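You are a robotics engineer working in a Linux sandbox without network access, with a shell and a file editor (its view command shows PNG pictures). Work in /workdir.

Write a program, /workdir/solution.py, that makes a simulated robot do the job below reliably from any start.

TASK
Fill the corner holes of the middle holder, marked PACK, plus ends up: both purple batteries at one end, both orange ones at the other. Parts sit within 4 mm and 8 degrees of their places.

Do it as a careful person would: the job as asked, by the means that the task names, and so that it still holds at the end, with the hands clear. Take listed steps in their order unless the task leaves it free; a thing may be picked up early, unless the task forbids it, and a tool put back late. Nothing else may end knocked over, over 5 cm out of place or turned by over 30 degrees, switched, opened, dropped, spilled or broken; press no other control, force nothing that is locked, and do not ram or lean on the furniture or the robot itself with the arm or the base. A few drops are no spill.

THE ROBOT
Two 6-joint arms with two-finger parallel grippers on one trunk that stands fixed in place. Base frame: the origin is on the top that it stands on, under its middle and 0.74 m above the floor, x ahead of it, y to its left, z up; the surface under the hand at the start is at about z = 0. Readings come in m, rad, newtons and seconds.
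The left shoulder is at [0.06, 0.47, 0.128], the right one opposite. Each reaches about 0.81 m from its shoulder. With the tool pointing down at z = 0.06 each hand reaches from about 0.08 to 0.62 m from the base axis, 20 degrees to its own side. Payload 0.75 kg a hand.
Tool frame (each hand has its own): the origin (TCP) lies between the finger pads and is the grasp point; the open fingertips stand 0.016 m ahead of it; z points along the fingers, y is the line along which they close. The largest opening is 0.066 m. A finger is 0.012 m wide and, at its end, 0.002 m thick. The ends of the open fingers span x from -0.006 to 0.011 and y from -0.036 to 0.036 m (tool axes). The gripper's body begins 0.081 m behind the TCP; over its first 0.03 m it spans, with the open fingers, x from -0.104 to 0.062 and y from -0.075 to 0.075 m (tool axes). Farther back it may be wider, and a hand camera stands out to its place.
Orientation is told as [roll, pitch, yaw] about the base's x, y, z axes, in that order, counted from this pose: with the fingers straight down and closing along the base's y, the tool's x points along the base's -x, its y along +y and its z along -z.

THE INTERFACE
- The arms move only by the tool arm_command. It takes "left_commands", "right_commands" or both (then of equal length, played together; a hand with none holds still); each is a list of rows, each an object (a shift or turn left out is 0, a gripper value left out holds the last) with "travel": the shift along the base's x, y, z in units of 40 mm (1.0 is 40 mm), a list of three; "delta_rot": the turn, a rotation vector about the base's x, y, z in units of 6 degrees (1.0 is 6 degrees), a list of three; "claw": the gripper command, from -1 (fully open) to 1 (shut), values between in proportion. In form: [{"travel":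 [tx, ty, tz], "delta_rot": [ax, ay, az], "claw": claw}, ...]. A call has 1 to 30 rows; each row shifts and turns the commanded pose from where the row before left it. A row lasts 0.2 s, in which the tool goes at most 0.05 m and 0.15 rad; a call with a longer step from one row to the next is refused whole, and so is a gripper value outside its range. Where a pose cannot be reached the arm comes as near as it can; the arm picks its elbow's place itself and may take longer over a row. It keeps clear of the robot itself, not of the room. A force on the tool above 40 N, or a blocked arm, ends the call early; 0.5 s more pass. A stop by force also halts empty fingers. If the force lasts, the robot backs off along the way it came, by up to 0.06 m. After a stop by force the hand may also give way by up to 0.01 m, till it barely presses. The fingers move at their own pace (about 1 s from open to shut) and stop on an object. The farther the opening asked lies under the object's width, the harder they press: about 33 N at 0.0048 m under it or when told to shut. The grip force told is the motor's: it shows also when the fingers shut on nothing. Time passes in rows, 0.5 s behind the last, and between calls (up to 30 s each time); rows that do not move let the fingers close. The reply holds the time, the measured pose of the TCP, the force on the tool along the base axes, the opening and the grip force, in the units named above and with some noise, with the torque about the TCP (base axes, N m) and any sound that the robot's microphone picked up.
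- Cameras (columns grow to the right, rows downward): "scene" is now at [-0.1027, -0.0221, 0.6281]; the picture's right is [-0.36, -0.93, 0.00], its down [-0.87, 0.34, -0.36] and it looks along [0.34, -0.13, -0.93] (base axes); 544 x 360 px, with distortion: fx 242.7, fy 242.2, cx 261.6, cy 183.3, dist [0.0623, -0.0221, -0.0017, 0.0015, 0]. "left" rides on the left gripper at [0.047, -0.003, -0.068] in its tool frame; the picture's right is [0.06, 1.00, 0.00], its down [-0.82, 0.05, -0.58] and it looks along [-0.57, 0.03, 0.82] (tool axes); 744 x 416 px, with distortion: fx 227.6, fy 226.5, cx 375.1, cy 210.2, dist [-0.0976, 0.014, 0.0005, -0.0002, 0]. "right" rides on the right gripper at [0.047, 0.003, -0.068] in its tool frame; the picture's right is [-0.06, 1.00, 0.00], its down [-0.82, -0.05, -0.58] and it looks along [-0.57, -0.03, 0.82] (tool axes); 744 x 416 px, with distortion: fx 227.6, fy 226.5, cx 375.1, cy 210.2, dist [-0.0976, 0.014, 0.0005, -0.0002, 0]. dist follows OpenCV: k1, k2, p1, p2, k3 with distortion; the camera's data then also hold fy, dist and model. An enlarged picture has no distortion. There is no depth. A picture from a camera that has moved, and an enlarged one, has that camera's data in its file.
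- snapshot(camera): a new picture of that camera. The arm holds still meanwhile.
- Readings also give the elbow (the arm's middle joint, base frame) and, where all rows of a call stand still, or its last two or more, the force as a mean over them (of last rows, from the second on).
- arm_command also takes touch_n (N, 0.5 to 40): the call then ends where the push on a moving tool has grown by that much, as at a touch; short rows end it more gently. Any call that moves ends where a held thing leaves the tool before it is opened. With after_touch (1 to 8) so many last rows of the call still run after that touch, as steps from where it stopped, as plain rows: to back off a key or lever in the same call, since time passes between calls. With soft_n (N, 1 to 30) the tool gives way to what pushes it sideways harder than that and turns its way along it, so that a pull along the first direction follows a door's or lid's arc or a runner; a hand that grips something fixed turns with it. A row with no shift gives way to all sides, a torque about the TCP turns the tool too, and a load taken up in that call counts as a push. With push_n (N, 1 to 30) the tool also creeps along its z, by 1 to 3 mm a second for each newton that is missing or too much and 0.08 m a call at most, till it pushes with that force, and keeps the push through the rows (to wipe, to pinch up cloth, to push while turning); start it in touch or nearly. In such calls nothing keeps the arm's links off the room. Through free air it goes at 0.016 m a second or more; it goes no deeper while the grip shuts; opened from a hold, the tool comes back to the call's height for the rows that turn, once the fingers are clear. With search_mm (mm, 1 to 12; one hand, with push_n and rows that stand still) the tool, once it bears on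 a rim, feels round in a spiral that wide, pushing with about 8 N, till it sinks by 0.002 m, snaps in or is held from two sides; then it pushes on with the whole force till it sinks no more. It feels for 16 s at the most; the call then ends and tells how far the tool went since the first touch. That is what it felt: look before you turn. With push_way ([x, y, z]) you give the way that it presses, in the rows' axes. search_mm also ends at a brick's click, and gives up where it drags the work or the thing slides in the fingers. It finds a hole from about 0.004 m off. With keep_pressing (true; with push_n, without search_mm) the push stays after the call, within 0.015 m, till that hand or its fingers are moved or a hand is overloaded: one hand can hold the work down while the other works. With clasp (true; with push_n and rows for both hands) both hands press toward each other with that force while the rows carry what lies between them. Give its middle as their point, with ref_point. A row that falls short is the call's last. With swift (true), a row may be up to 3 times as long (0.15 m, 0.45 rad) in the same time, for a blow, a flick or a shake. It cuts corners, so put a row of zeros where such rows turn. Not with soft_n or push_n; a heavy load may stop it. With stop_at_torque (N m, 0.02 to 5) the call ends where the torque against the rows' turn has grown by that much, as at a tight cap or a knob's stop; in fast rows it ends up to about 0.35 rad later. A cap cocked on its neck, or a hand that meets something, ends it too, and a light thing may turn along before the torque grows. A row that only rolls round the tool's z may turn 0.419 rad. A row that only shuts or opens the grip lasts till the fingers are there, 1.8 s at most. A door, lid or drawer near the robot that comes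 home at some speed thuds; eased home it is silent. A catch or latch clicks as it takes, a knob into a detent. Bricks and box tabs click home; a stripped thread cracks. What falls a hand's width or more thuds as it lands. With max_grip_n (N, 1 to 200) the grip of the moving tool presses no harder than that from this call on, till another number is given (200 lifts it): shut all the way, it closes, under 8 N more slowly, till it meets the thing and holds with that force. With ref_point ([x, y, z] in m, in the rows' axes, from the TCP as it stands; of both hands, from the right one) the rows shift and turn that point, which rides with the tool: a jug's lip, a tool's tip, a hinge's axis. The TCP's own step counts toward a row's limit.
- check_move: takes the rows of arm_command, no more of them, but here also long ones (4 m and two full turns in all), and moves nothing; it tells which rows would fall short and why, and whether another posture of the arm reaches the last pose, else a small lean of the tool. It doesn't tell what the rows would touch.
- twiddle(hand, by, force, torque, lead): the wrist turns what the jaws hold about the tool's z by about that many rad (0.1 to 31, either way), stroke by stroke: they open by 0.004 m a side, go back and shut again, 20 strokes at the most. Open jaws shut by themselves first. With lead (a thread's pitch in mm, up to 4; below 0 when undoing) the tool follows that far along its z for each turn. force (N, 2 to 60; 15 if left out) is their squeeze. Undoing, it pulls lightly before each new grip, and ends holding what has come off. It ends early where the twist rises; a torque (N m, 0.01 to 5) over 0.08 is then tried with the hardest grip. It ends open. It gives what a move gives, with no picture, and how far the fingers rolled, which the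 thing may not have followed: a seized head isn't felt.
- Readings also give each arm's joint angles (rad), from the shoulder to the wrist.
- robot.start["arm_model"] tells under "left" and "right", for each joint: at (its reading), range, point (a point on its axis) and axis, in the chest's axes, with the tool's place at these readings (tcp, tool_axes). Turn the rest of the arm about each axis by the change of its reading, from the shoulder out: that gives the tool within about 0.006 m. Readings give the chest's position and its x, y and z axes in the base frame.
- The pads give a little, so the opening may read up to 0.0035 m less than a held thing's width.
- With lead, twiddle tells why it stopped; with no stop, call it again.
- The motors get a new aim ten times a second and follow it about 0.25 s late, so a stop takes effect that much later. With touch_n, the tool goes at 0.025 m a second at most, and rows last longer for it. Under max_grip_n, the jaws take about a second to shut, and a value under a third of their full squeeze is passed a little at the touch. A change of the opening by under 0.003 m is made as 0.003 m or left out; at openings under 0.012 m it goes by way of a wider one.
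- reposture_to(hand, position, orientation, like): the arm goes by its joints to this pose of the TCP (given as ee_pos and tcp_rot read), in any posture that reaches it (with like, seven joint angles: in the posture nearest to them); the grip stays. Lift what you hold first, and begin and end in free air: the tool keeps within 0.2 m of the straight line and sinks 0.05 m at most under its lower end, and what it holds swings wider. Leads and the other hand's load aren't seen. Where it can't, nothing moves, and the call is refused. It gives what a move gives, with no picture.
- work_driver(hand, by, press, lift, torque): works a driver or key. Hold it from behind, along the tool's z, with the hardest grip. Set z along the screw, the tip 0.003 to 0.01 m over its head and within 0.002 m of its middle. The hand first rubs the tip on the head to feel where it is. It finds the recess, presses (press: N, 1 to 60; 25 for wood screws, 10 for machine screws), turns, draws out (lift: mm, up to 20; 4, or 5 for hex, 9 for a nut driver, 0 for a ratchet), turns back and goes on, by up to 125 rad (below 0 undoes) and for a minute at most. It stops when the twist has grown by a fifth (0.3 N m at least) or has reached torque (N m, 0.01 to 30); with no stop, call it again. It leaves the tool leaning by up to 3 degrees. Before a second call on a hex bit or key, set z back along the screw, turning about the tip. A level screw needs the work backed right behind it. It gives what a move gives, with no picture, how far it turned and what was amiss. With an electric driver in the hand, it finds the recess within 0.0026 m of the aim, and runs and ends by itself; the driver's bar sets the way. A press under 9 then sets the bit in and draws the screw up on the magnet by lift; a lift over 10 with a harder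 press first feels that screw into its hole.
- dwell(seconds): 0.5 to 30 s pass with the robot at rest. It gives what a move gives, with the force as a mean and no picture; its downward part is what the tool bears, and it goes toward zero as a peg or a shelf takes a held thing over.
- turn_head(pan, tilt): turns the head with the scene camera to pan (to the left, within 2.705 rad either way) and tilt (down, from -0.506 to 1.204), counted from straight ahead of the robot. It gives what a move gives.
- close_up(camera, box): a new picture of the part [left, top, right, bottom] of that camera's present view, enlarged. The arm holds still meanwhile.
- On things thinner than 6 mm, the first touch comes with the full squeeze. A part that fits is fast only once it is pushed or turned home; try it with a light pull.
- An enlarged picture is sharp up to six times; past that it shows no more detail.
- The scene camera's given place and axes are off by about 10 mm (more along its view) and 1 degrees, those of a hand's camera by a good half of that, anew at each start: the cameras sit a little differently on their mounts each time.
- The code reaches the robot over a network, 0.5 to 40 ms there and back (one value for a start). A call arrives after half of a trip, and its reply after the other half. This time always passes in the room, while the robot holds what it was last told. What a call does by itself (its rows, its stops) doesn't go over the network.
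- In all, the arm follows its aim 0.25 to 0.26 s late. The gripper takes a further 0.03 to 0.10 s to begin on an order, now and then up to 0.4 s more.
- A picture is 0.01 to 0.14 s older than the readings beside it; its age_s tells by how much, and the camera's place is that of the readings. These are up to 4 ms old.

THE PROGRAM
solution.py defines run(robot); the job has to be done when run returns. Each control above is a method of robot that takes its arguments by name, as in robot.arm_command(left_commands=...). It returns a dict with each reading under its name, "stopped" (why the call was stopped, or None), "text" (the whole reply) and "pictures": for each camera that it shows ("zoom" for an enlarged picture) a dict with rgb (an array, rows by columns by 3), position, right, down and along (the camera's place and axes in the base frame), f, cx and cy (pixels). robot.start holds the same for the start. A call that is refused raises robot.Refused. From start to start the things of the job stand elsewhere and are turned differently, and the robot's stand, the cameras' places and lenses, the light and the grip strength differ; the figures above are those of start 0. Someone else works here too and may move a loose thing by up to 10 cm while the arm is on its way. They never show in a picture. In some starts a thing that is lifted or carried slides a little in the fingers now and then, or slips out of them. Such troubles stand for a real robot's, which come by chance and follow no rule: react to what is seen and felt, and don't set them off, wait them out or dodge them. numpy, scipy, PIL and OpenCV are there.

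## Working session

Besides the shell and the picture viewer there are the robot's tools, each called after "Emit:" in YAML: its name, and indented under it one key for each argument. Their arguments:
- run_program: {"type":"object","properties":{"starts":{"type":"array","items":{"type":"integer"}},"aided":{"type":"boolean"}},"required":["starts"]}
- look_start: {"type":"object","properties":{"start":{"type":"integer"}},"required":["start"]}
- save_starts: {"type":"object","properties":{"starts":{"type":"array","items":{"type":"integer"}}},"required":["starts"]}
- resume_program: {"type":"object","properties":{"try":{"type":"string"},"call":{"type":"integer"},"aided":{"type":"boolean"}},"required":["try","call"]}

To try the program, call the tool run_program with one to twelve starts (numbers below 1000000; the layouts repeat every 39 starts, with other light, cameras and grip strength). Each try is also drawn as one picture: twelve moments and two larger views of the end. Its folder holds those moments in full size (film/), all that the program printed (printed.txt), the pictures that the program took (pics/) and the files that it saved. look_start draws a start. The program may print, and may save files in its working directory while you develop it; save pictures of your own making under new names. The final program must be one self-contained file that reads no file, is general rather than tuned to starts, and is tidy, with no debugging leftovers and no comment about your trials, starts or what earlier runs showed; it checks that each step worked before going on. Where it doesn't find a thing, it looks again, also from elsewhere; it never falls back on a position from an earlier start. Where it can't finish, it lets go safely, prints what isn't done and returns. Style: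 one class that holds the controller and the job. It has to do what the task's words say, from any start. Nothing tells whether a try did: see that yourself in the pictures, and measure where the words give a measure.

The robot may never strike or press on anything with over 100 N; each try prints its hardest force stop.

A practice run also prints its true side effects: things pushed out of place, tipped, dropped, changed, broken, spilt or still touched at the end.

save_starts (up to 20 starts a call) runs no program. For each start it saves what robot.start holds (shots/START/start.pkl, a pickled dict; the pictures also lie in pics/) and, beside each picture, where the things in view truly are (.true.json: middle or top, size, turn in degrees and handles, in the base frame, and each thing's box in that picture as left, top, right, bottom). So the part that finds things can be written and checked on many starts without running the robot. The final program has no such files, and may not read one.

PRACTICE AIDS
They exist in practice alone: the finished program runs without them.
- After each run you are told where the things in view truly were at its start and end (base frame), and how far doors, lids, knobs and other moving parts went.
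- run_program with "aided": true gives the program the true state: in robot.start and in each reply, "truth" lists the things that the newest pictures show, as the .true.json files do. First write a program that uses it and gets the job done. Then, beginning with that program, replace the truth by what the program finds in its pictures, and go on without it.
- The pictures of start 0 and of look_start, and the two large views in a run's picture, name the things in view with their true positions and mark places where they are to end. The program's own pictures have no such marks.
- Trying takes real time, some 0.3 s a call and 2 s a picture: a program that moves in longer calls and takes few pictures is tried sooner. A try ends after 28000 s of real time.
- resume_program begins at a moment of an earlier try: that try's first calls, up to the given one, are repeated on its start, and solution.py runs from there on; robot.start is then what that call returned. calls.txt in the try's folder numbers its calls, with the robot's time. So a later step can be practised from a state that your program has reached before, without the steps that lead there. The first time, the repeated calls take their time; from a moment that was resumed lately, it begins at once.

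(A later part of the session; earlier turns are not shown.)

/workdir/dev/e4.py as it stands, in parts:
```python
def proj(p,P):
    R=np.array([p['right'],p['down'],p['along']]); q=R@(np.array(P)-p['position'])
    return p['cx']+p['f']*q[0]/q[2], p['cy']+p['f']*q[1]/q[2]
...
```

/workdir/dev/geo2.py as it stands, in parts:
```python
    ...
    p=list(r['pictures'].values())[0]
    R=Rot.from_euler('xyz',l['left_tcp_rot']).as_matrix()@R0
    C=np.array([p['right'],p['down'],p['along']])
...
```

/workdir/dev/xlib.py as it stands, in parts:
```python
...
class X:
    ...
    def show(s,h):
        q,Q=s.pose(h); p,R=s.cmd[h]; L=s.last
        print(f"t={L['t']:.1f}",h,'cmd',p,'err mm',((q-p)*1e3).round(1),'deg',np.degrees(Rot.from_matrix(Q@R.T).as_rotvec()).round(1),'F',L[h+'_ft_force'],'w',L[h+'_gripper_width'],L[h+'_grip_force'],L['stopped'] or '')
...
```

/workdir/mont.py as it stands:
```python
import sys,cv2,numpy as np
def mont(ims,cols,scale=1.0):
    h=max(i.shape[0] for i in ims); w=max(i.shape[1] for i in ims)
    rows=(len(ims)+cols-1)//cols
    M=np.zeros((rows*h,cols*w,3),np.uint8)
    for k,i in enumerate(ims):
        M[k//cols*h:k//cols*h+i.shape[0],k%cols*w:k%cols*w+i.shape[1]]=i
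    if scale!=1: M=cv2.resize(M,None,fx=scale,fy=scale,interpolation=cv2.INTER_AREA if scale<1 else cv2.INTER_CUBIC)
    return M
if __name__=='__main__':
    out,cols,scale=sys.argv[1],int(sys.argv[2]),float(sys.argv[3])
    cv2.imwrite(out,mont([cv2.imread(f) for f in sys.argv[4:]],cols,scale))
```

Emit:
run_program:
  starts: [39]
  aided: true

```text
start 39: the program ran to its end; ended at 14 s after 22 calls; force stops 0; side effects: none; picture: runs/008_start39/film.png
truly, at the start (base frame, m): purple battery middle [0.111, 0.032, 0.056], turned -70.0 degrees; purple battery middle [0.169, -0.264, 0.007], turned -119.0 degrees; orange battery middle [0.228, 0.146, 0.025], turned 41.0 degrees; orange battery middle [0.005, 0.11, 0.025], turned 47.0 degrees; small stock bin middle [0.5, 0.33, 0.035], turned -93.0 degrees; alkaline rack middle [0.131, -0.196, 0.015], turned -120.0 degrees; pack holder middle [0.11, 0.05, 0.015], turned -90.0 degrees; lithium rack middle [0.11, 0.31, 0.015], turned -90.0 degrees; small stock bin middle [0.5, 0.47, 0.035], turned -88.0 degrees
truly, at the end (base frame, m): purple battery middle [0.111, 0.032, 0.056], turned -70.0 degrees; purple battery middle [0.169, -0.264, 0.007], turned -119.0 degrees; orange battery middle [0.228, 0.146, 0.025], turned 41.0 degrees; orange battery middle [0.005, 0.11, 0.025], turned 47.0 degrees; alkaline rack middle [0.131, -0.196, 0.015], turned -120.0 degrees; pack holder middle [0.11, 0.05, 0.015], turned -90.0 degrees; lithium rack middle [0.11, 0.31, 0.015], turned -90.0 degrees; small stock bin middle [0.5, 0.33, 0.035], turned -93.0 degrees; small stock bin middle [0.5, 0.47, 0.035], turned -88.0 degrees
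t=1.1 left cmd [0.33 0.15 0.15] err mm [-3.2  0.2  4.5] deg [-0.3 -0.1 -0.1] F [0.1, -0.9, 2.9] w 0.066 0.0 
t=2.5 right cmd [ 0.33 -0.15  0.15] err mm [-0.1 -0.6 -2.7] deg [-0.5  0.7 -0.3] F [5.8, 5.6, 1.0] w 0.066 0.0 
t=3.8 left cmd [0.228 0.146 0.12 ] err mm [-1.1 -0.3 -2.6] deg [ 0.8  0.3 -0.1] F [2.4, -5.6, -0.1] w 0.066 0.0 
t=4.8 left cmd [0.228 0.146 0.075] err mm [-1.1  1.   5.4] deg [-0.2 -0.5 -0.2] F [-0.1, -0.5, 3.1] w 0.066 0.1 
t=6.5 right cmd [ 0.1514 -0.2544  0.067 ] err mm [ 0.2 -2.1  6.5] deg [-0.4 -0.4 -0.2] F [1.7, 3.4, -0.5] w 0.066 0.0 
t=7.5 right cmd [ 0.2041 -0.2832  0.067 ] err mm [-2.6 -3.5  6. ] deg [-0.4 -0.4 -0.1] F [0.9, 1.5, 1.0] w 0.066 0.1 
t=8.5 right cmd [ 0.2655 -0.3167  0.067 ] err mm [-4.4 -5.3  5. ] deg [-0.3 -0.2 -0.1] F [-3.2, -1.9, 0.5] w 0.066 0.1 
t=13.5 right cmd [ 0.1778 -0.2688  0.077 ] err mm [-1.5 -3.8  4.3] deg [-1.5  1.6 -0.4] F [1.0, 1.4, -3.8] w 0.066 0.0
```

```bash
cd /workdir/runs/008_start39/pics; python3 /workdir/mont.py /tmp/m.png 2 1 $(ls *zoom.png | tail -6)
```

```text
(no output)
```

View /tmp/m.png

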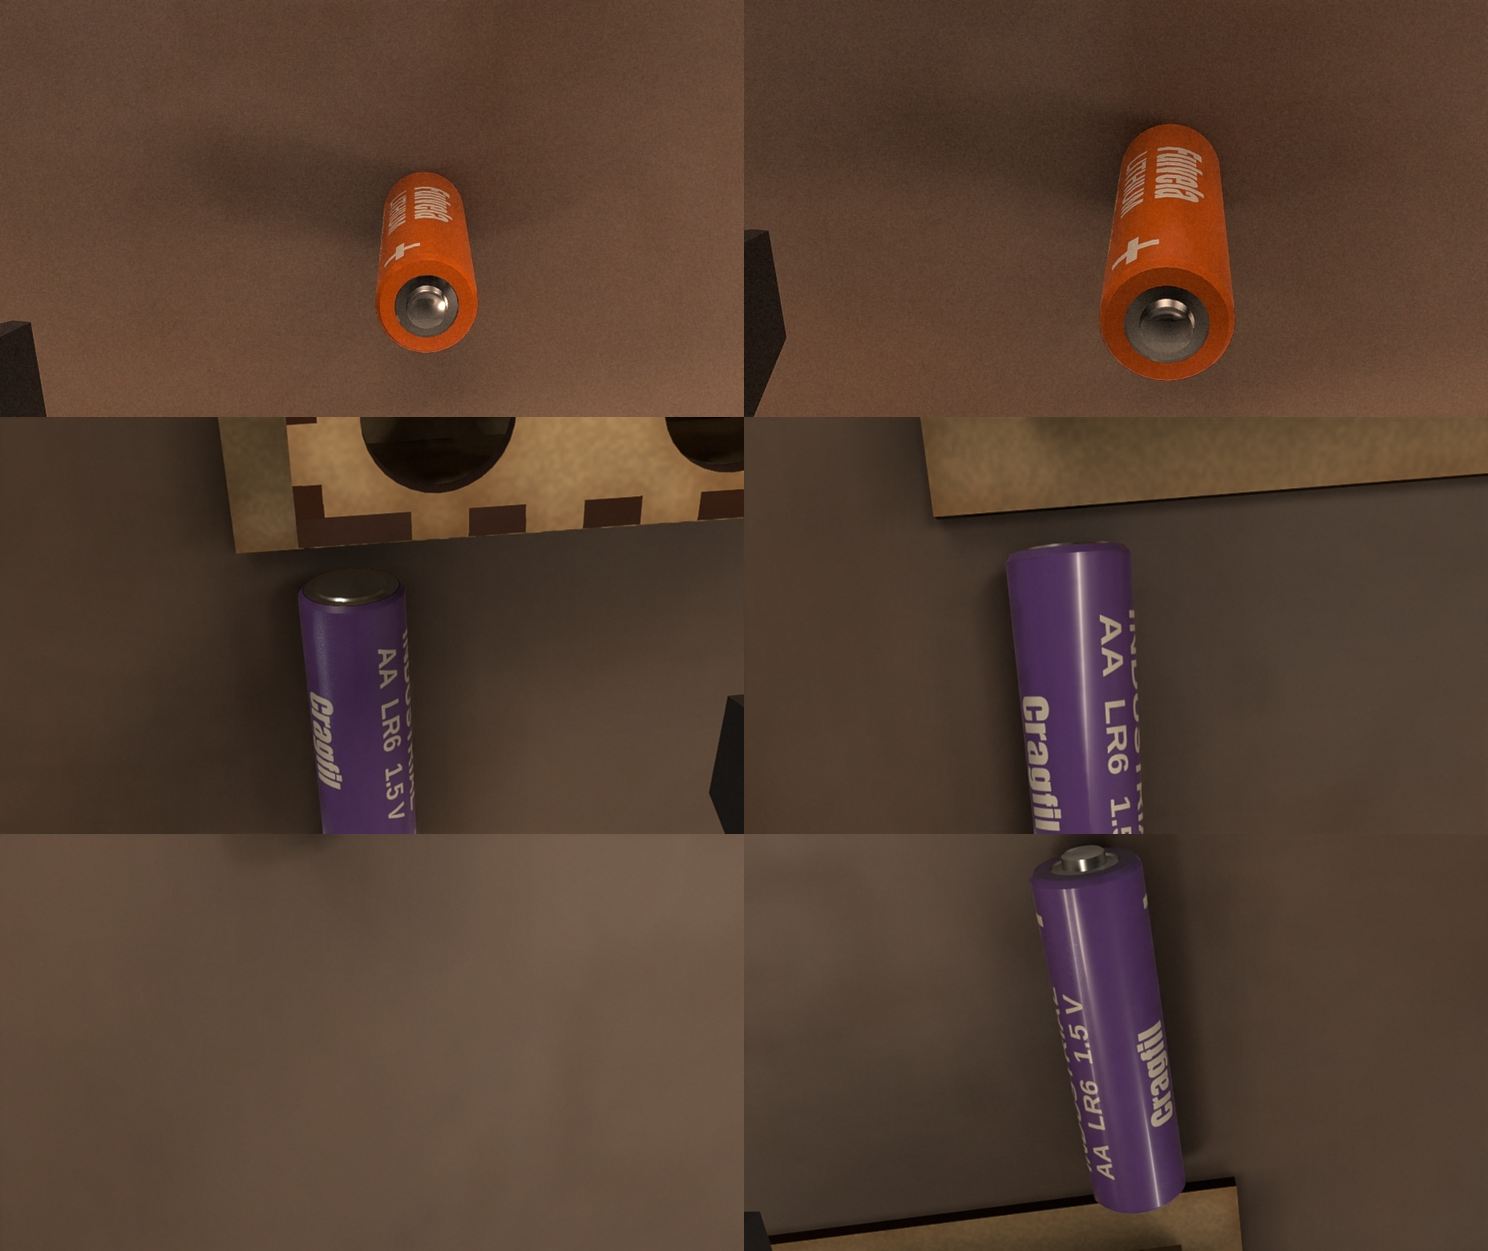

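```bash
cd /workdir; mkdir -p src; cat > src/10_base.py <<'E'
"""Stand two purple and two orange AA batteries in the corner holes of the PACK holder.

The head camera finds the things. The hand cameras, calibrated on the fingertips, measure the
battery and the holder against the fingers, because the motors' readings are too coarse for
holes with half a millimetre of play. Lengths are in metres, angles in radians.
"""
from types import SimpleNamespace

import cv2
import numpy as np
from scipy.ndimage import map_coordinates
from scipy.spatial.transform import Rotation

UP = np.array([0.0, 0.0, 1.0])
FINGERS_DOWN = np.diag([-1.0, 1.0, -1.0])

# An AA battery, measured from its minus end.
RADIUS = 0.00712
LENGTH = 0.0505
BODY = (0.0005, 0.0490)
CAP_RADIUS = {"plus": 0.0045, "minus": 0.0062}

# A holder: x runs along its length, the origin lies on the table under its middle.
TOP = 0.030
FLOOR = 0.003
TOP_HALF = np.array([0.045, 0.0275])
BASE_HALF = np.array([0.055, 0.0375])
HOLE_RADIUS = 0.0076
HOLES = np.array([[x, y, TOP] for x in (-0.03, 0.0, 0.03) for y in (-0.015, 0.015)])

TIP_AHEAD = 0.016
TABLE_RGB = np.array([110.0, 80.0, 60.0], np.float32)


# ---------------------------------------------------------------- geometry

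def unit(v):
    return v / np.linalg.norm(v, axis=-1, keepdims=True)


def turn(rotvec):
    return cv2.Rodrigues(np.asarray(rotvec, float))[0]


def rotvec_of(matrix):
    return Rotation.from_matrix(matrix).as_rotvec()


def swing(a, b):
    """The shortest rotation vector that takes direction a to direction b."""
    cross = np.cross(a, b)
    size = np.linalg.norm(cross)
    return cross / max(size, 1e-12) * np.arctan2(size, np.dot(a, b))


def wrap(angle, period=2 * np.pi):
    return (angle + period / 2) % period - period / 2


def heading(angle):
    return np.array([np.cos(angle), np.sin(angle), 0.0])


def holder_to_base(holder, points):
    return np.asarray(points) @ turn(holder.yaw * UP).T + np.r_[holder.xy, 0.0]


def base_to_holder(holder, points):
    return (np.asarray(points) - np.r_[holder.xy, 0.0]) @ turn(holder.yaw * UP)


E
cat > src/20_vision.py <<'E'
# ---------------------------------------------------------------- pictures

def moved(view, rotation=None, shift=0.0, about=None):
    """The same picture, its camera turned about a point and shifted."""
    rotation = np.eye(3) if rotation is None else rotation
    about = view.eye if about is None else about
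    return SimpleNamespace(**{**vars(view), "axes": view.axes @ rotation.T,
                              "eye": about + rotation @ (view.eye - about) + shift})


def pixels(view, points):
    q = (np.asarray(points) - view.eye) @ view.axes.T
    return q[..., :2] / np.maximum(q[..., 2:], 1e-3) * view.f + view.centre


def on_level(view, pixel, z):
    """Where the rays through these pixels meet the level z."""
    xy = (np.asarray(pixel, float) - view.centre) / view.f
    ray = np.concatenate([xy, np.ones_like(xy[..., :1])], -1) @ view.axes
    return view.eye + ray * (z - view.eye[2]) / np.minimum(ray[..., 2:], -1e-3)


def metres_per_pixel(view, point):
    return max((point - view.eye) @ view.axes[2], 0.01) / view.f


def sample(image, pixel):
    return map_coordinates(image, [pixel[..., 1], pixel[..., 0]], order=1, mode="nearest")


def in_picture(view, pixel, margin=0.0):
    size = np.array(view.rgb.shape[1::-1])
    return np.all((pixel >= margin) & (pixel <= size - 1 - margin), axis=-1)


def brightness(view):
    return (view.rgb[..., 0] + view.rgb[..., 1]) / 2


def colour_field(view, colour):
    """High on a battery of this colour, near zero on table, wood and fingers."""
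    channel = 0 if colour == "orange" else 2
    return view.rgb[..., channel] - view.rgb[..., 1] * TABLE_RGB[channel] / TABLE_RGB[1]


def colour_mask(view, colour):
    soft = cv2.GaussianBlur(view.rgb, (0, 0), 1.0) + 8.0
    red, blue = (np.log(soft[..., k] / soft[..., 1]) for k in (0, 2))
    if colour == "orange":
        return (red > 0.58) & (blue < -0.25 - 0.2 * red) & (soft[..., 0] > 75)
    return (blue > 0.15) & (red > 0.1 + 0.2 * blue) & (soft[..., 2] > 35)


def edge_frame(view, segments):
    """Middles and unit normals, in pixels, of short 3-D segments."""
    ends = pixels(view, segments)
    along = ends[:, 1] - ends[:, 0]
    along /= np.maximum(np.linalg.norm(along, axis=1, keepdims=True), 1e-9)
    return ends.mean(1), np.c_[-along[:, 1], along[:, 0]]


def best_shift(view, field, segments, reach):
    """The shift in pixels that lays an outline best on the rising edges of a field."""
    middle, normal = edge_frame(view, segments)
    step = max(reach / 20, 1.0)
    soft = cv2.GaussianBlur(field, (0, 0), step)
    grid = np.arange(-reach, reach + step, step)
    shifts = np.stack(np.meshgrid(grid, grid), -1).reshape(-1, 1, 2)
    rise = sample(soft, middle + shifts + step * normal) - sample(soft, middle + shifts - step * normal)
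    return shifts[np.argmax((np.sign(rise) * np.sqrt(abs(rise))).sum(1)), 0]


def fit_outline(field, model, start, sigma, reaches, contrast, prior=None):
    """Fit the parameters of model(x) -> (view, segments) to the edges of a field.

    The field rises to the right of each segment. Each round looks for edges within one of
    `reaches` (pixels). Returns the parameters and which segments lie on an edge.
    """
    field = cv2.GaussianBlur(field, (0, 0), 1.0)
    x, sigma = np.array(start, float), np.asarray(sigma, float)
    prior = x.copy() if prior is None else np.asarray(prior, float)
    for reach in np.maximum(reaches, 2.5):
        view, segments = model(x)
        middle, normal = edge_frame(view, segments)
        steps = np.arange(-reach - 1.5, reach + 1.6, 0.5)
        profile = sample(field, middle[:, None] + steps[:, None] * normal[:, None])
        rise = profile[:, 6:] - profile[:, :-6]
        steps = steps[3:-3]
        best = np.argmax(rise * np.exp(-0.7 * (steps / reach) ** 2), axis=1)
        rows = np.arange(len(best))
        for _ in range(4):
            best = np.clip(best, 1, len(steps) - 2)
            best = best + np.argmax(rise[rows[:, None], best[:, None] + [-1, 0, 1]], axis=1) - 1
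        best = np.clip(best, 1, len(steps) - 2)
        before, peak, after = (rise[rows, best + k] for k in (-1, 0, 1))
        fine = 0.25 * (before - after) / np.minimum(before - 2 * peak + after, -1e-6)
        target = middle + (steps[best] + np.clip(fine, -0.5, 0.5))[:, None] * normal
        found = (peak > contrast) & in_picture(view, target, 2.0)
        spread = max(reach / 4, 0.5)

        def misses(values):
            return np.sum((edge_frame(*model(values))[0] - target) * normal, axis=1)

        miss = misses(x)
        slopes = np.stack([misses(x + 1e-3 * d) - miss for d in np.diag(sigma)], 1) * 1e3
        change = np.zeros(len(x))
        for _ in range(8):
            weight = found / (1 + ((miss + slopes @ change) / spread) ** 2) ** 2 / spread ** 2 * 0.3
            change = -np.linalg.solve(slopes.T @ (slopes * weight[:, None]) + np.eye(len(x)),
                                      slopes.T @ (weight * miss) + (x - prior) / sigma)
        x = x + change * sigma
    return x, found & (abs(misses(x)) < 2 * spread)


def chain(points, step=None):
    """A line through the points, as segments no longer than step."""
    points = np.asarray(points, float)
    if step:
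        parts = [np.linspace(a, b, int(np.ceil(np.linalg.norm(b - a) / step)), endpoint=False)
                 for a, b in zip(points, points[1:])]
        points = np.vstack(parts + [points[-1:]])
    return np.stack([points[:-1], points[1:]], 1)


# ---------------------------------------------------------------- fingers

def finger_outline(opening):
    """The edges of both fingertips as the hand camera sees them, in the tool frame."""
    near, far = np.array([0.005, opening / 2, TIP_AHEAD]), np.array([-0.005, opening / 2, TIP_AHEAD])
    outer = near + [0.0, 0.0014, 0.0]
    right = np.vstack([chain([outer, outer + 0.016 * np.array([0.21, 0.436, -1.0])], 0.0006)[2:],
                       chain([far, near], 0.0004)[3:-3],
                       chain([far + 0.016 * np.array([-0.348, 0.1, -1.0]), far], 0.0006)[:-2]])
    return np.vstack([right[:, ::-1], right * [1, -1, 1]])


def fit_mount(view, opening):
    """How far the hand camera truly sits from its given place; view is in the tool frame."""
    outline, field = finger_outline(opening), brightness(view)
    scale = metres_per_pixel(view, TIP_AHEAD * UP)
    shift = best_shift(view, field, outline, 0.012 / scale)
    start = np.r_[-shift * scale @ view.axes[:2], 0.0]
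    x, on_edge = fit_outline(field, lambda x: (moved(view, turn(x[3] * view.axes[2]), x[:3]), outline),
                             start, [0.005] * 3 + [0.01], np.array([4, 3, 2, 1, 0.6, 0.4]) * 1e-3 / scale, 6.0)
    return turn(x[3] * view.axes[2]), x[:3], on_edge.mean()


# ---------------------------------------------------------------- holders

def holder_marks():
    """The dark finger joints round a holder's top, as (low corner, high corner)."""
    marks = []
    for axis, spans in enumerate(([(-3, 3), (9, 15), (21, 27), (33, 45)], [(-3, 3), (9, 15), (21.2, 27.5)])):
        for low, high in spans + [(-high, -low) for low, high in spans[1:]]:
            for side in (-1, 1):
                across = sorted([side * TOP_HALF[1 - axis], side * (TOP_HALF[1 - axis] - 0.003)])
                box = np.array([[low * 1e-3, across[0]], [high * 1e-3, across[1]]])
                marks.append(box[:, ::-1] if axis else box)
    return np.array(marks)


def is_wood(xy):
    """Which points of a holder's top show light wood."""
    marks, xy = holder_marks(), xy[..., None, :]
    return (np.all(abs(xy[..., 0, :]) < TOP_HALF, -1)
            & np.all(np.linalg.norm(xy - HOLES[:, :2], axis=-1) > HOLE_RADIUS, -1)
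            & ~np.any(np.all((xy > marks[:, 0]) & (xy < marks[:, 1]), -1), -1))


def holder_outline():
    """The rims of the holes and the edges between finger joints and light wood."""
    angles = np.linspace(0, 2 * np.pi, 41)
    ring = HOLE_RADIUS * np.c_[np.cos(angles), np.sin(angles), 0 * angles]
    parts = [chain(hole + ring) for hole in HOLES]
    for (x0, y0), (x1, y1) in holder_marks():
        corners = [[x, y, TOP] for x, y in ((x0, y0), (x1, y0), (x1, y1), (x0, y1), (x0, y0))]
        for side in chain(corners):
            inset = unit(side[1] - side[0]) * 0.0006
            parts.append(chain([side[0] + inset, side[1] - inset], 0.0013))
    segments = np.vstack(parts)
    outward = unit(np.cross(segments[:, 1] - segments[:, 0], UP))
    return segments[is_wood((segments.mean(1) + 0.0005 * outward)[:, :2])]


HOLDER_OUTLINE = holder_outline()


def seek_holders(view, middle, reach, least=0.45):
    """Holders within reach of a point, best first, by matching their tops in a plan view."""
    cell = 0.0015
    half = np.ceil((np.asarray(reach) + 0.06) / cell * np.ones(2)).astype(int)
    grid = np.stack(np.meshgrid(np.arange(-half[0], half[0] + 1), np.arange(-half[1], half[1] + 1)), -1)
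    places = grid * cell + middle[:2]
    where = pixels(view, np.dstack([places, np.full(places.shape[:2], TOP)])).astype(np.float32)
    blur = max(0.5 * cell / metres_per_pixel(view, np.r_[middle[:2], TOP]), 0.5)
    plan = cv2.remap(cv2.GaussianBlur(np.sqrt(brightness(view)), (0, 0), blur), where, None,
                     cv2.INTER_LINEAR, borderValue=float(np.sqrt(TABLE_RGB[:2].mean())))
    plan = cv2.GaussianBlur(plan, (0, 0), 0.8) - cv2.GaussianBlur(plan, (0, 0), 7.0)
    local = np.stack(np.meshgrid(*[np.arange(-36, 37) * cell] * 2), -1)
    inside = np.all(abs(local) < TOP_HALF, -1).astype(np.float32)
    pattern = cv2.GaussianBlur(is_wood(local).astype(np.float32), (0, 0), 1.0)
    yaws, scores = np.radians(np.arange(0, 180, 6)), []
    for yaw in yaws:
        spin = cv2.getRotationMatrix2D((36, 36), -np.degrees(yaw), 1.0)
        shape, mask = (cv2.warpAffine(image, spin, (73, 73)) for image in (pattern, inside))
        shape = (shape - (shape * mask).sum() / mask.sum()) * mask
        energy = cv2.matchTemplate(plan * plan, mask, cv2.TM_CCORR) + 0.3 * mask.sum()
        scores.append(cv2.matchTemplate(plan, shape, cv2.TM_CCORR) / np.sqrt(energy * (shape ** 2).sum()))
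    score, which = np.max(scores, 0), np.argmax(scores, 0)
    holders = []
    while score.max() > least and len(holders) < 5:
        row, column = np.unravel_index(np.argmax(score), score.shape)
        holders.append(SimpleNamespace(xy=places[row + 36, column + 36], yaw=yaws[which[row, column]],
                                       score=score[row, column]))
        cv2.circle(score, (int(column), int(row)), int(0.06 / cell), 0, -1)
    return holders


def levelled(view, x, about):
    """The view with its lean (x[0], x[1]) and height (x[2]) put right."""
    return moved(view, turn([x[0], x[1], 0.0]), x[2] * UP, about)


def fit_holder(view, guess, doubt, reach):
    """The holder near a guess. As it stands level, it also tells the camera's lean and height."""
    about = np.r_[guess.xy, TOP]

    def model(x):
        return levelled(view, x, about), holder_to_base(SimpleNamespace(xy=x[3:5], yaw=x[5]), HOLDER_OUTLINE)

    scale = metres_per_pixel(view, about)
    reaches = np.geomspace(reach, 0.0005, 7) / scale
    x, on_edge = fit_outline(brightness(view), model, np.r_[0, 0, 0, guess.xy, guess.yaw],
                             [doubt[0], doubt[0], doubt[1], 0.01, 0.01, 0.1], reaches, 10.0)
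    return SimpleNamespace(xy=x[3:5], yaw=x[5], score=on_edge.mean(), on_edge=on_edge,
                           view=levelled(view, x, about))


# ---------------------------------------------------------------- batteries

def circle(middle, axis, radius, angles, first):
    return middle + radius * (np.outer(np.cos(angles), first) + np.outer(np.sin(angles), np.cross(axis, first)))


def battery_outline(eye, foot, axis, hidden=0.0):
    """The silhouette of a battery whose first `hidden` metres are inside a hole."""
    ends = [foot + max(BODY[0], hidden) * axis, foot + BODY[1] * axis]
    aside = (eye - foot) - ((eye - foot) @ axis) * axis + 1e-9
    graze = np.arccos(min(RADIUS / np.linalg.norm(aside), 0.98))
    near, far = np.linspace(graze, -graze, 25), np.linspace(graze, 2 * np.pi - graze, 25)
    low = circle(ends[0], axis, RADIUS, far if (ends[0] - eye) @ axis > 0 else near, unit(aside))
    high = circle(ends[1], axis, RADIUS, far if (eye - ends[1]) @ axis > 0 else near, unit(aside))[::-1]
    return np.vstack([chain(low), chain(np.linspace(low[-1], high[0], 33)),
                      chain(high), chain(np.linspace(high[-1], low[0], 33))])


def end_face(view, battery, end):
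    """Middle of an end of the battery, and how squarely it faces the camera."""
    middle = battery.foot + (BODY[1] + 0.0005 if end == "plus" else 0.0) * battery.axis
    return middle, unit(view.eye - middle) @ battery.axis * (1 if end == "plus" else -1)


def likeness(view, mask, battery):
    """Overlap of the coloured pixels with those that the battery would show."""
    drawn = np.zeros(mask.shape, np.uint8)
    outline = pixels(view, battery_outline(view.eye, battery.foot, battery.axis, battery.hidden)[:, 0])
    cv2.fillPoly(drawn, [np.int32(outline * 16)], 1, shift=4)
    for end, radius in CAP_RADIUS.items():
        middle, facing = end_face(view, battery, end)
        if facing > 0:
            first = unit(np.cross(battery.axis, view.axes[0] + 0.3 * view.axes[1]))
            cap = pixels(view, circle(middle, battery.axis, radius, np.linspace(0, 2 * np.pi, 24), first))
            cv2.fillPoly(drawn, [np.int32(cap * 16)], 0, shift=4)
    return (mask & (drawn > 0)).sum() / max((mask | (drawn > 0)).sum(), 1)


def fit_battery(view, guess, doubt, reach):
    """The resting battery near a guess, with the camera's lean and height that it tells."""
    about = guess.foot + LENGTH / 2 * guess.axis

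    def place(x):
        axis = turn(x[5] * UP) @ guess.axis
        return about + [x[3], x[4], 0.0] - LENGTH / 2 * axis, axis

    def model(x):
        seen_from = levelled(view, x, about)
        return seen_from, battery_outline(seen_from.eye, *place(x), guess.hidden)

    reaches = np.geomspace(reach, 0.0005, 7) / metres_per_pixel(view, about)
    x, on_edge = fit_outline(colour_field(view, guess.colour), model, np.zeros(6),
                             [doubt[0], doubt[0], doubt[1], 0.01, 0.01, 0.2], reaches, 6.0)
    foot, axis = place(x)
    return SimpleNamespace(colour=guess.colour, foot=foot, axis=axis, hidden=guess.hidden,
                           score=on_edge.mean(), on_edge=on_edge, view=levelled(view, x, about))


def fit_held(view, guess, reach):
    """The battery in the fingers; view and guess are in the tool frame."""
    sideways = unit(np.cross([0.0, 1.0, 0.0], guess.axis))

    def place(x):
        axis = turn(x[3] * np.array([0.0, 1.0, 0.0]) + x[4] * sideways) @ guess.axis
        return guess.foot + LENGTH / 2 * (guess.axis - axis) + x[:3], axis

    reaches = np.geomspace(reach, 0.0004, 8) / metres_per_pixel(view, guess.foot)
    x, on_edge = fit_outline(colour_field(view, guess.colour),
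                             lambda x: (view, battery_outline(view.eye, *place(x))), np.zeros(5),
                             [0.005, 0.002, 0.005, 0.2, 0.05], reaches, 6.0)
    foot, axis = place(x)
    return SimpleNamespace(colour=guess.colour, foot=foot, axis=axis, hidden=0.0,
                           score=on_edge.mean(), on_edge=on_edge, view=view)


E
cat > dev/off.py <<'E'
import pickle,glob,sys,json
for f in sorted(glob.glob('/workdir/src/[12]*.py')): exec(open(f).read())
sys.path.insert(0,'/workdir'); from mont import mont
np.set_printoptions(precision=2,suppress=True,linewidth=180)
def view_of(p,gain=None):
    rgb=p['rgb'].astype(np.float32)
    if gain is not None: rgb=rgb*gain
    ax=Rotation.from_matrix(np.array([p['right'],p['down'],p['along']])).as_matrix()
    return SimpleNamespace(rgb=rgb,f=p['f'],centre=np.array([p['cx'],p['cy']]),axes=ax,eye=np.array(p['position']))
def tool_pose(l,h): return np.array(l[h+'_ee_pos']),Rotation.from_euler('xyz',l[h+'_tcp_rot']).as_matrix()@FINGERS_DOWN
def in_tool(v,p,R): return moved(moved(v,None,-p),R.T,0,np.zeros(3))
def draw(v,seg,ok=None,im=None):
    im=np.clip(v.rgb[...,::-1],0,255).astype(np.uint8).copy() if im is None else im
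    m,n=edge_frame(v,seg)
    for k,q in enumerate(m):
        if abs(q).max()<5000: cv2.circle(im,tuple(np.int32(q*16).tolist()),16,(0,255,0) if ok is None or ok[k] else (0,0,255),-1,cv2.LINE_AA,4)
    return im
def bout(b,v=None): v=v or b.view; return battery_outline(v.eye,b.foot,b.axis,b.hidden)
E
cat > dev/t1.py <<'E'
exec(open('/workdir/dev/off.py').read())
import time
ims=[]
L=pickle.load(open('runs/008_start39/out.pkl','rb'))
for (t,l,r),h in zip(L[:2],('left','right')):
    v=in_tool(view_of(r['pictures']['zoom']),*tool_pose(l,h))
    R,s,q=fit_mount(v,l[h+'_gripper_width']); print(h,np.degrees(rotvec_of(R)),s*1e3,q)
    ims.append(draw(moved(v,R,s),finger_outline(l[h+'_gripper_width'])))
for t,l,r in L[2:]:
    if 'zoom' in r['pictures'] and t=='b':
        v=view_of(r['pictures']['zoom']); g=SimpleNamespace(colour='orange',foot=np.array([0.228,0.146,0]),axis=UP,hidden=0.0)
        sc=metres_per_pixel(v,g.foot+0.025*UP)
        sh=best_shift(v,colour_field(v,'orange'),bout(g,v),0.025/sc); c=g.foot+0.025*UP
        g.foot=on_level(v,pixels(v,c)+sh,0.025)-0.025*UP
        b=fit_battery(v,g,(0.07,0.01),0.004); print(b.foot*1e3,b.score,np.degrees(rotvec_of(b.view.axes.T@v.axes)),(b.view.eye-v.eye)*1e3)
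        ims.append(draw(b.view,bout(b),b.on_edge))
L=pickle.load(open('runs/006_start2/out.pkl','rb'))
for t,l,r in L:
    if 'zoom' in r['pictures'] and t=='h':
        v=view_of(r['pictures']['zoom']); t0=time.time()
        H=seek_holders(v,np.array([0.11,0.21]),0.1); t1=time.time()
        f=fit_holder(v,H[0],(0.07,0.01),0.004)
        print([(h.xy*1e3,np.degrees(h.yaw),h.score) for h in H],f.xy*1e3,np.degrees(f.yaw),f.score,np.degrees(rotvec_of(f.view.axes.T@v.axes)),(f.view.eye-v.eye)*1e3,t1-t0,time.time()-t1)
        ims.append(draw(f.view,holder_to_base(f,HOLDER_OUTLINE),f.on_edge))
    if 'zoom' in r['pictures'] and t=='f':
        v=in_tool(view_of(r['pictures']['zoom']),*tool_pose(l,'left'))
        R,s,q=fit_mount(v,l['left_gripper_width']); print(np.degrees(rotvec_of(R)),s*1e3,q)
cv2.imwrite('/tmp/m.png',mont(ims[:6],2))
E
python3 dev/t1.py
```

```text
left [-0.02  0.    0.03] [-6.77 -2.72  3.8 ] 0.9391891891891891
right [ 0.03  0.   -0.04] [2.69 1.45 7.76] 0.9797297297297297
[232.71 154.27  -0.  ] 1.0 [-2.17  1.89 -0.  ] [ 5.31  6.11 -1.63]
[230.51 152.38  -0.  ] 1.0 [-2.06  1.93 -0.  ] [ 4.14  4.42 -1.93]
[(array([113. , 214.5]), np.float64(84.0), np.float32(0.79767567))] [113.23 212.76] 85.73385841064527 1.0 [-1.93 -0.01  0.  ] [-0.02  5.55  5.95] 0.050615787506103516 0.02266240119934082
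[(array([114.5, 216. ]), np.float64(84.0), np.float32(0.7492011))] [113.71 212.06] 85.72925474421992 1.0 [-1.92  0.03 -0.  ] [0.05 3.88 5.77] 0.04505515098571777 0.022485733032226562
[(array([117.5, 216. ]), np.float64(84.0), np.float32(0.78176296))] [120.03 216.06] 85.77421735493178 0.9904761904761905 [-2.11  0.7  -0.  ] [1.39 4.17 7.86] 0.03862786293029785 0.02296590805053711
[(array([119. , 217.5]), np.float64(84.0), np.float32(0.7584333))] [119.55 217.33] 85.78855912375025 1.0 [-2.09  0.48 -0.  ] [0.87 3.81 7.46] 0.03728151321411133 0.02354121208190918
[ 0.12 -0.01 -0.17] [ 1.78  2.37 -5.38] 1.0
[ 0.13 -0.01 -0.18] [ 1.74  2.31 -5.95] 1.0
[ 0.18 -0.01 -0.25] [ 2.07  2.09 -6.5 ] 1.0
[-0.01  0.    0.02] [8.45 2.24 2.95] 0.38513513513513514
```

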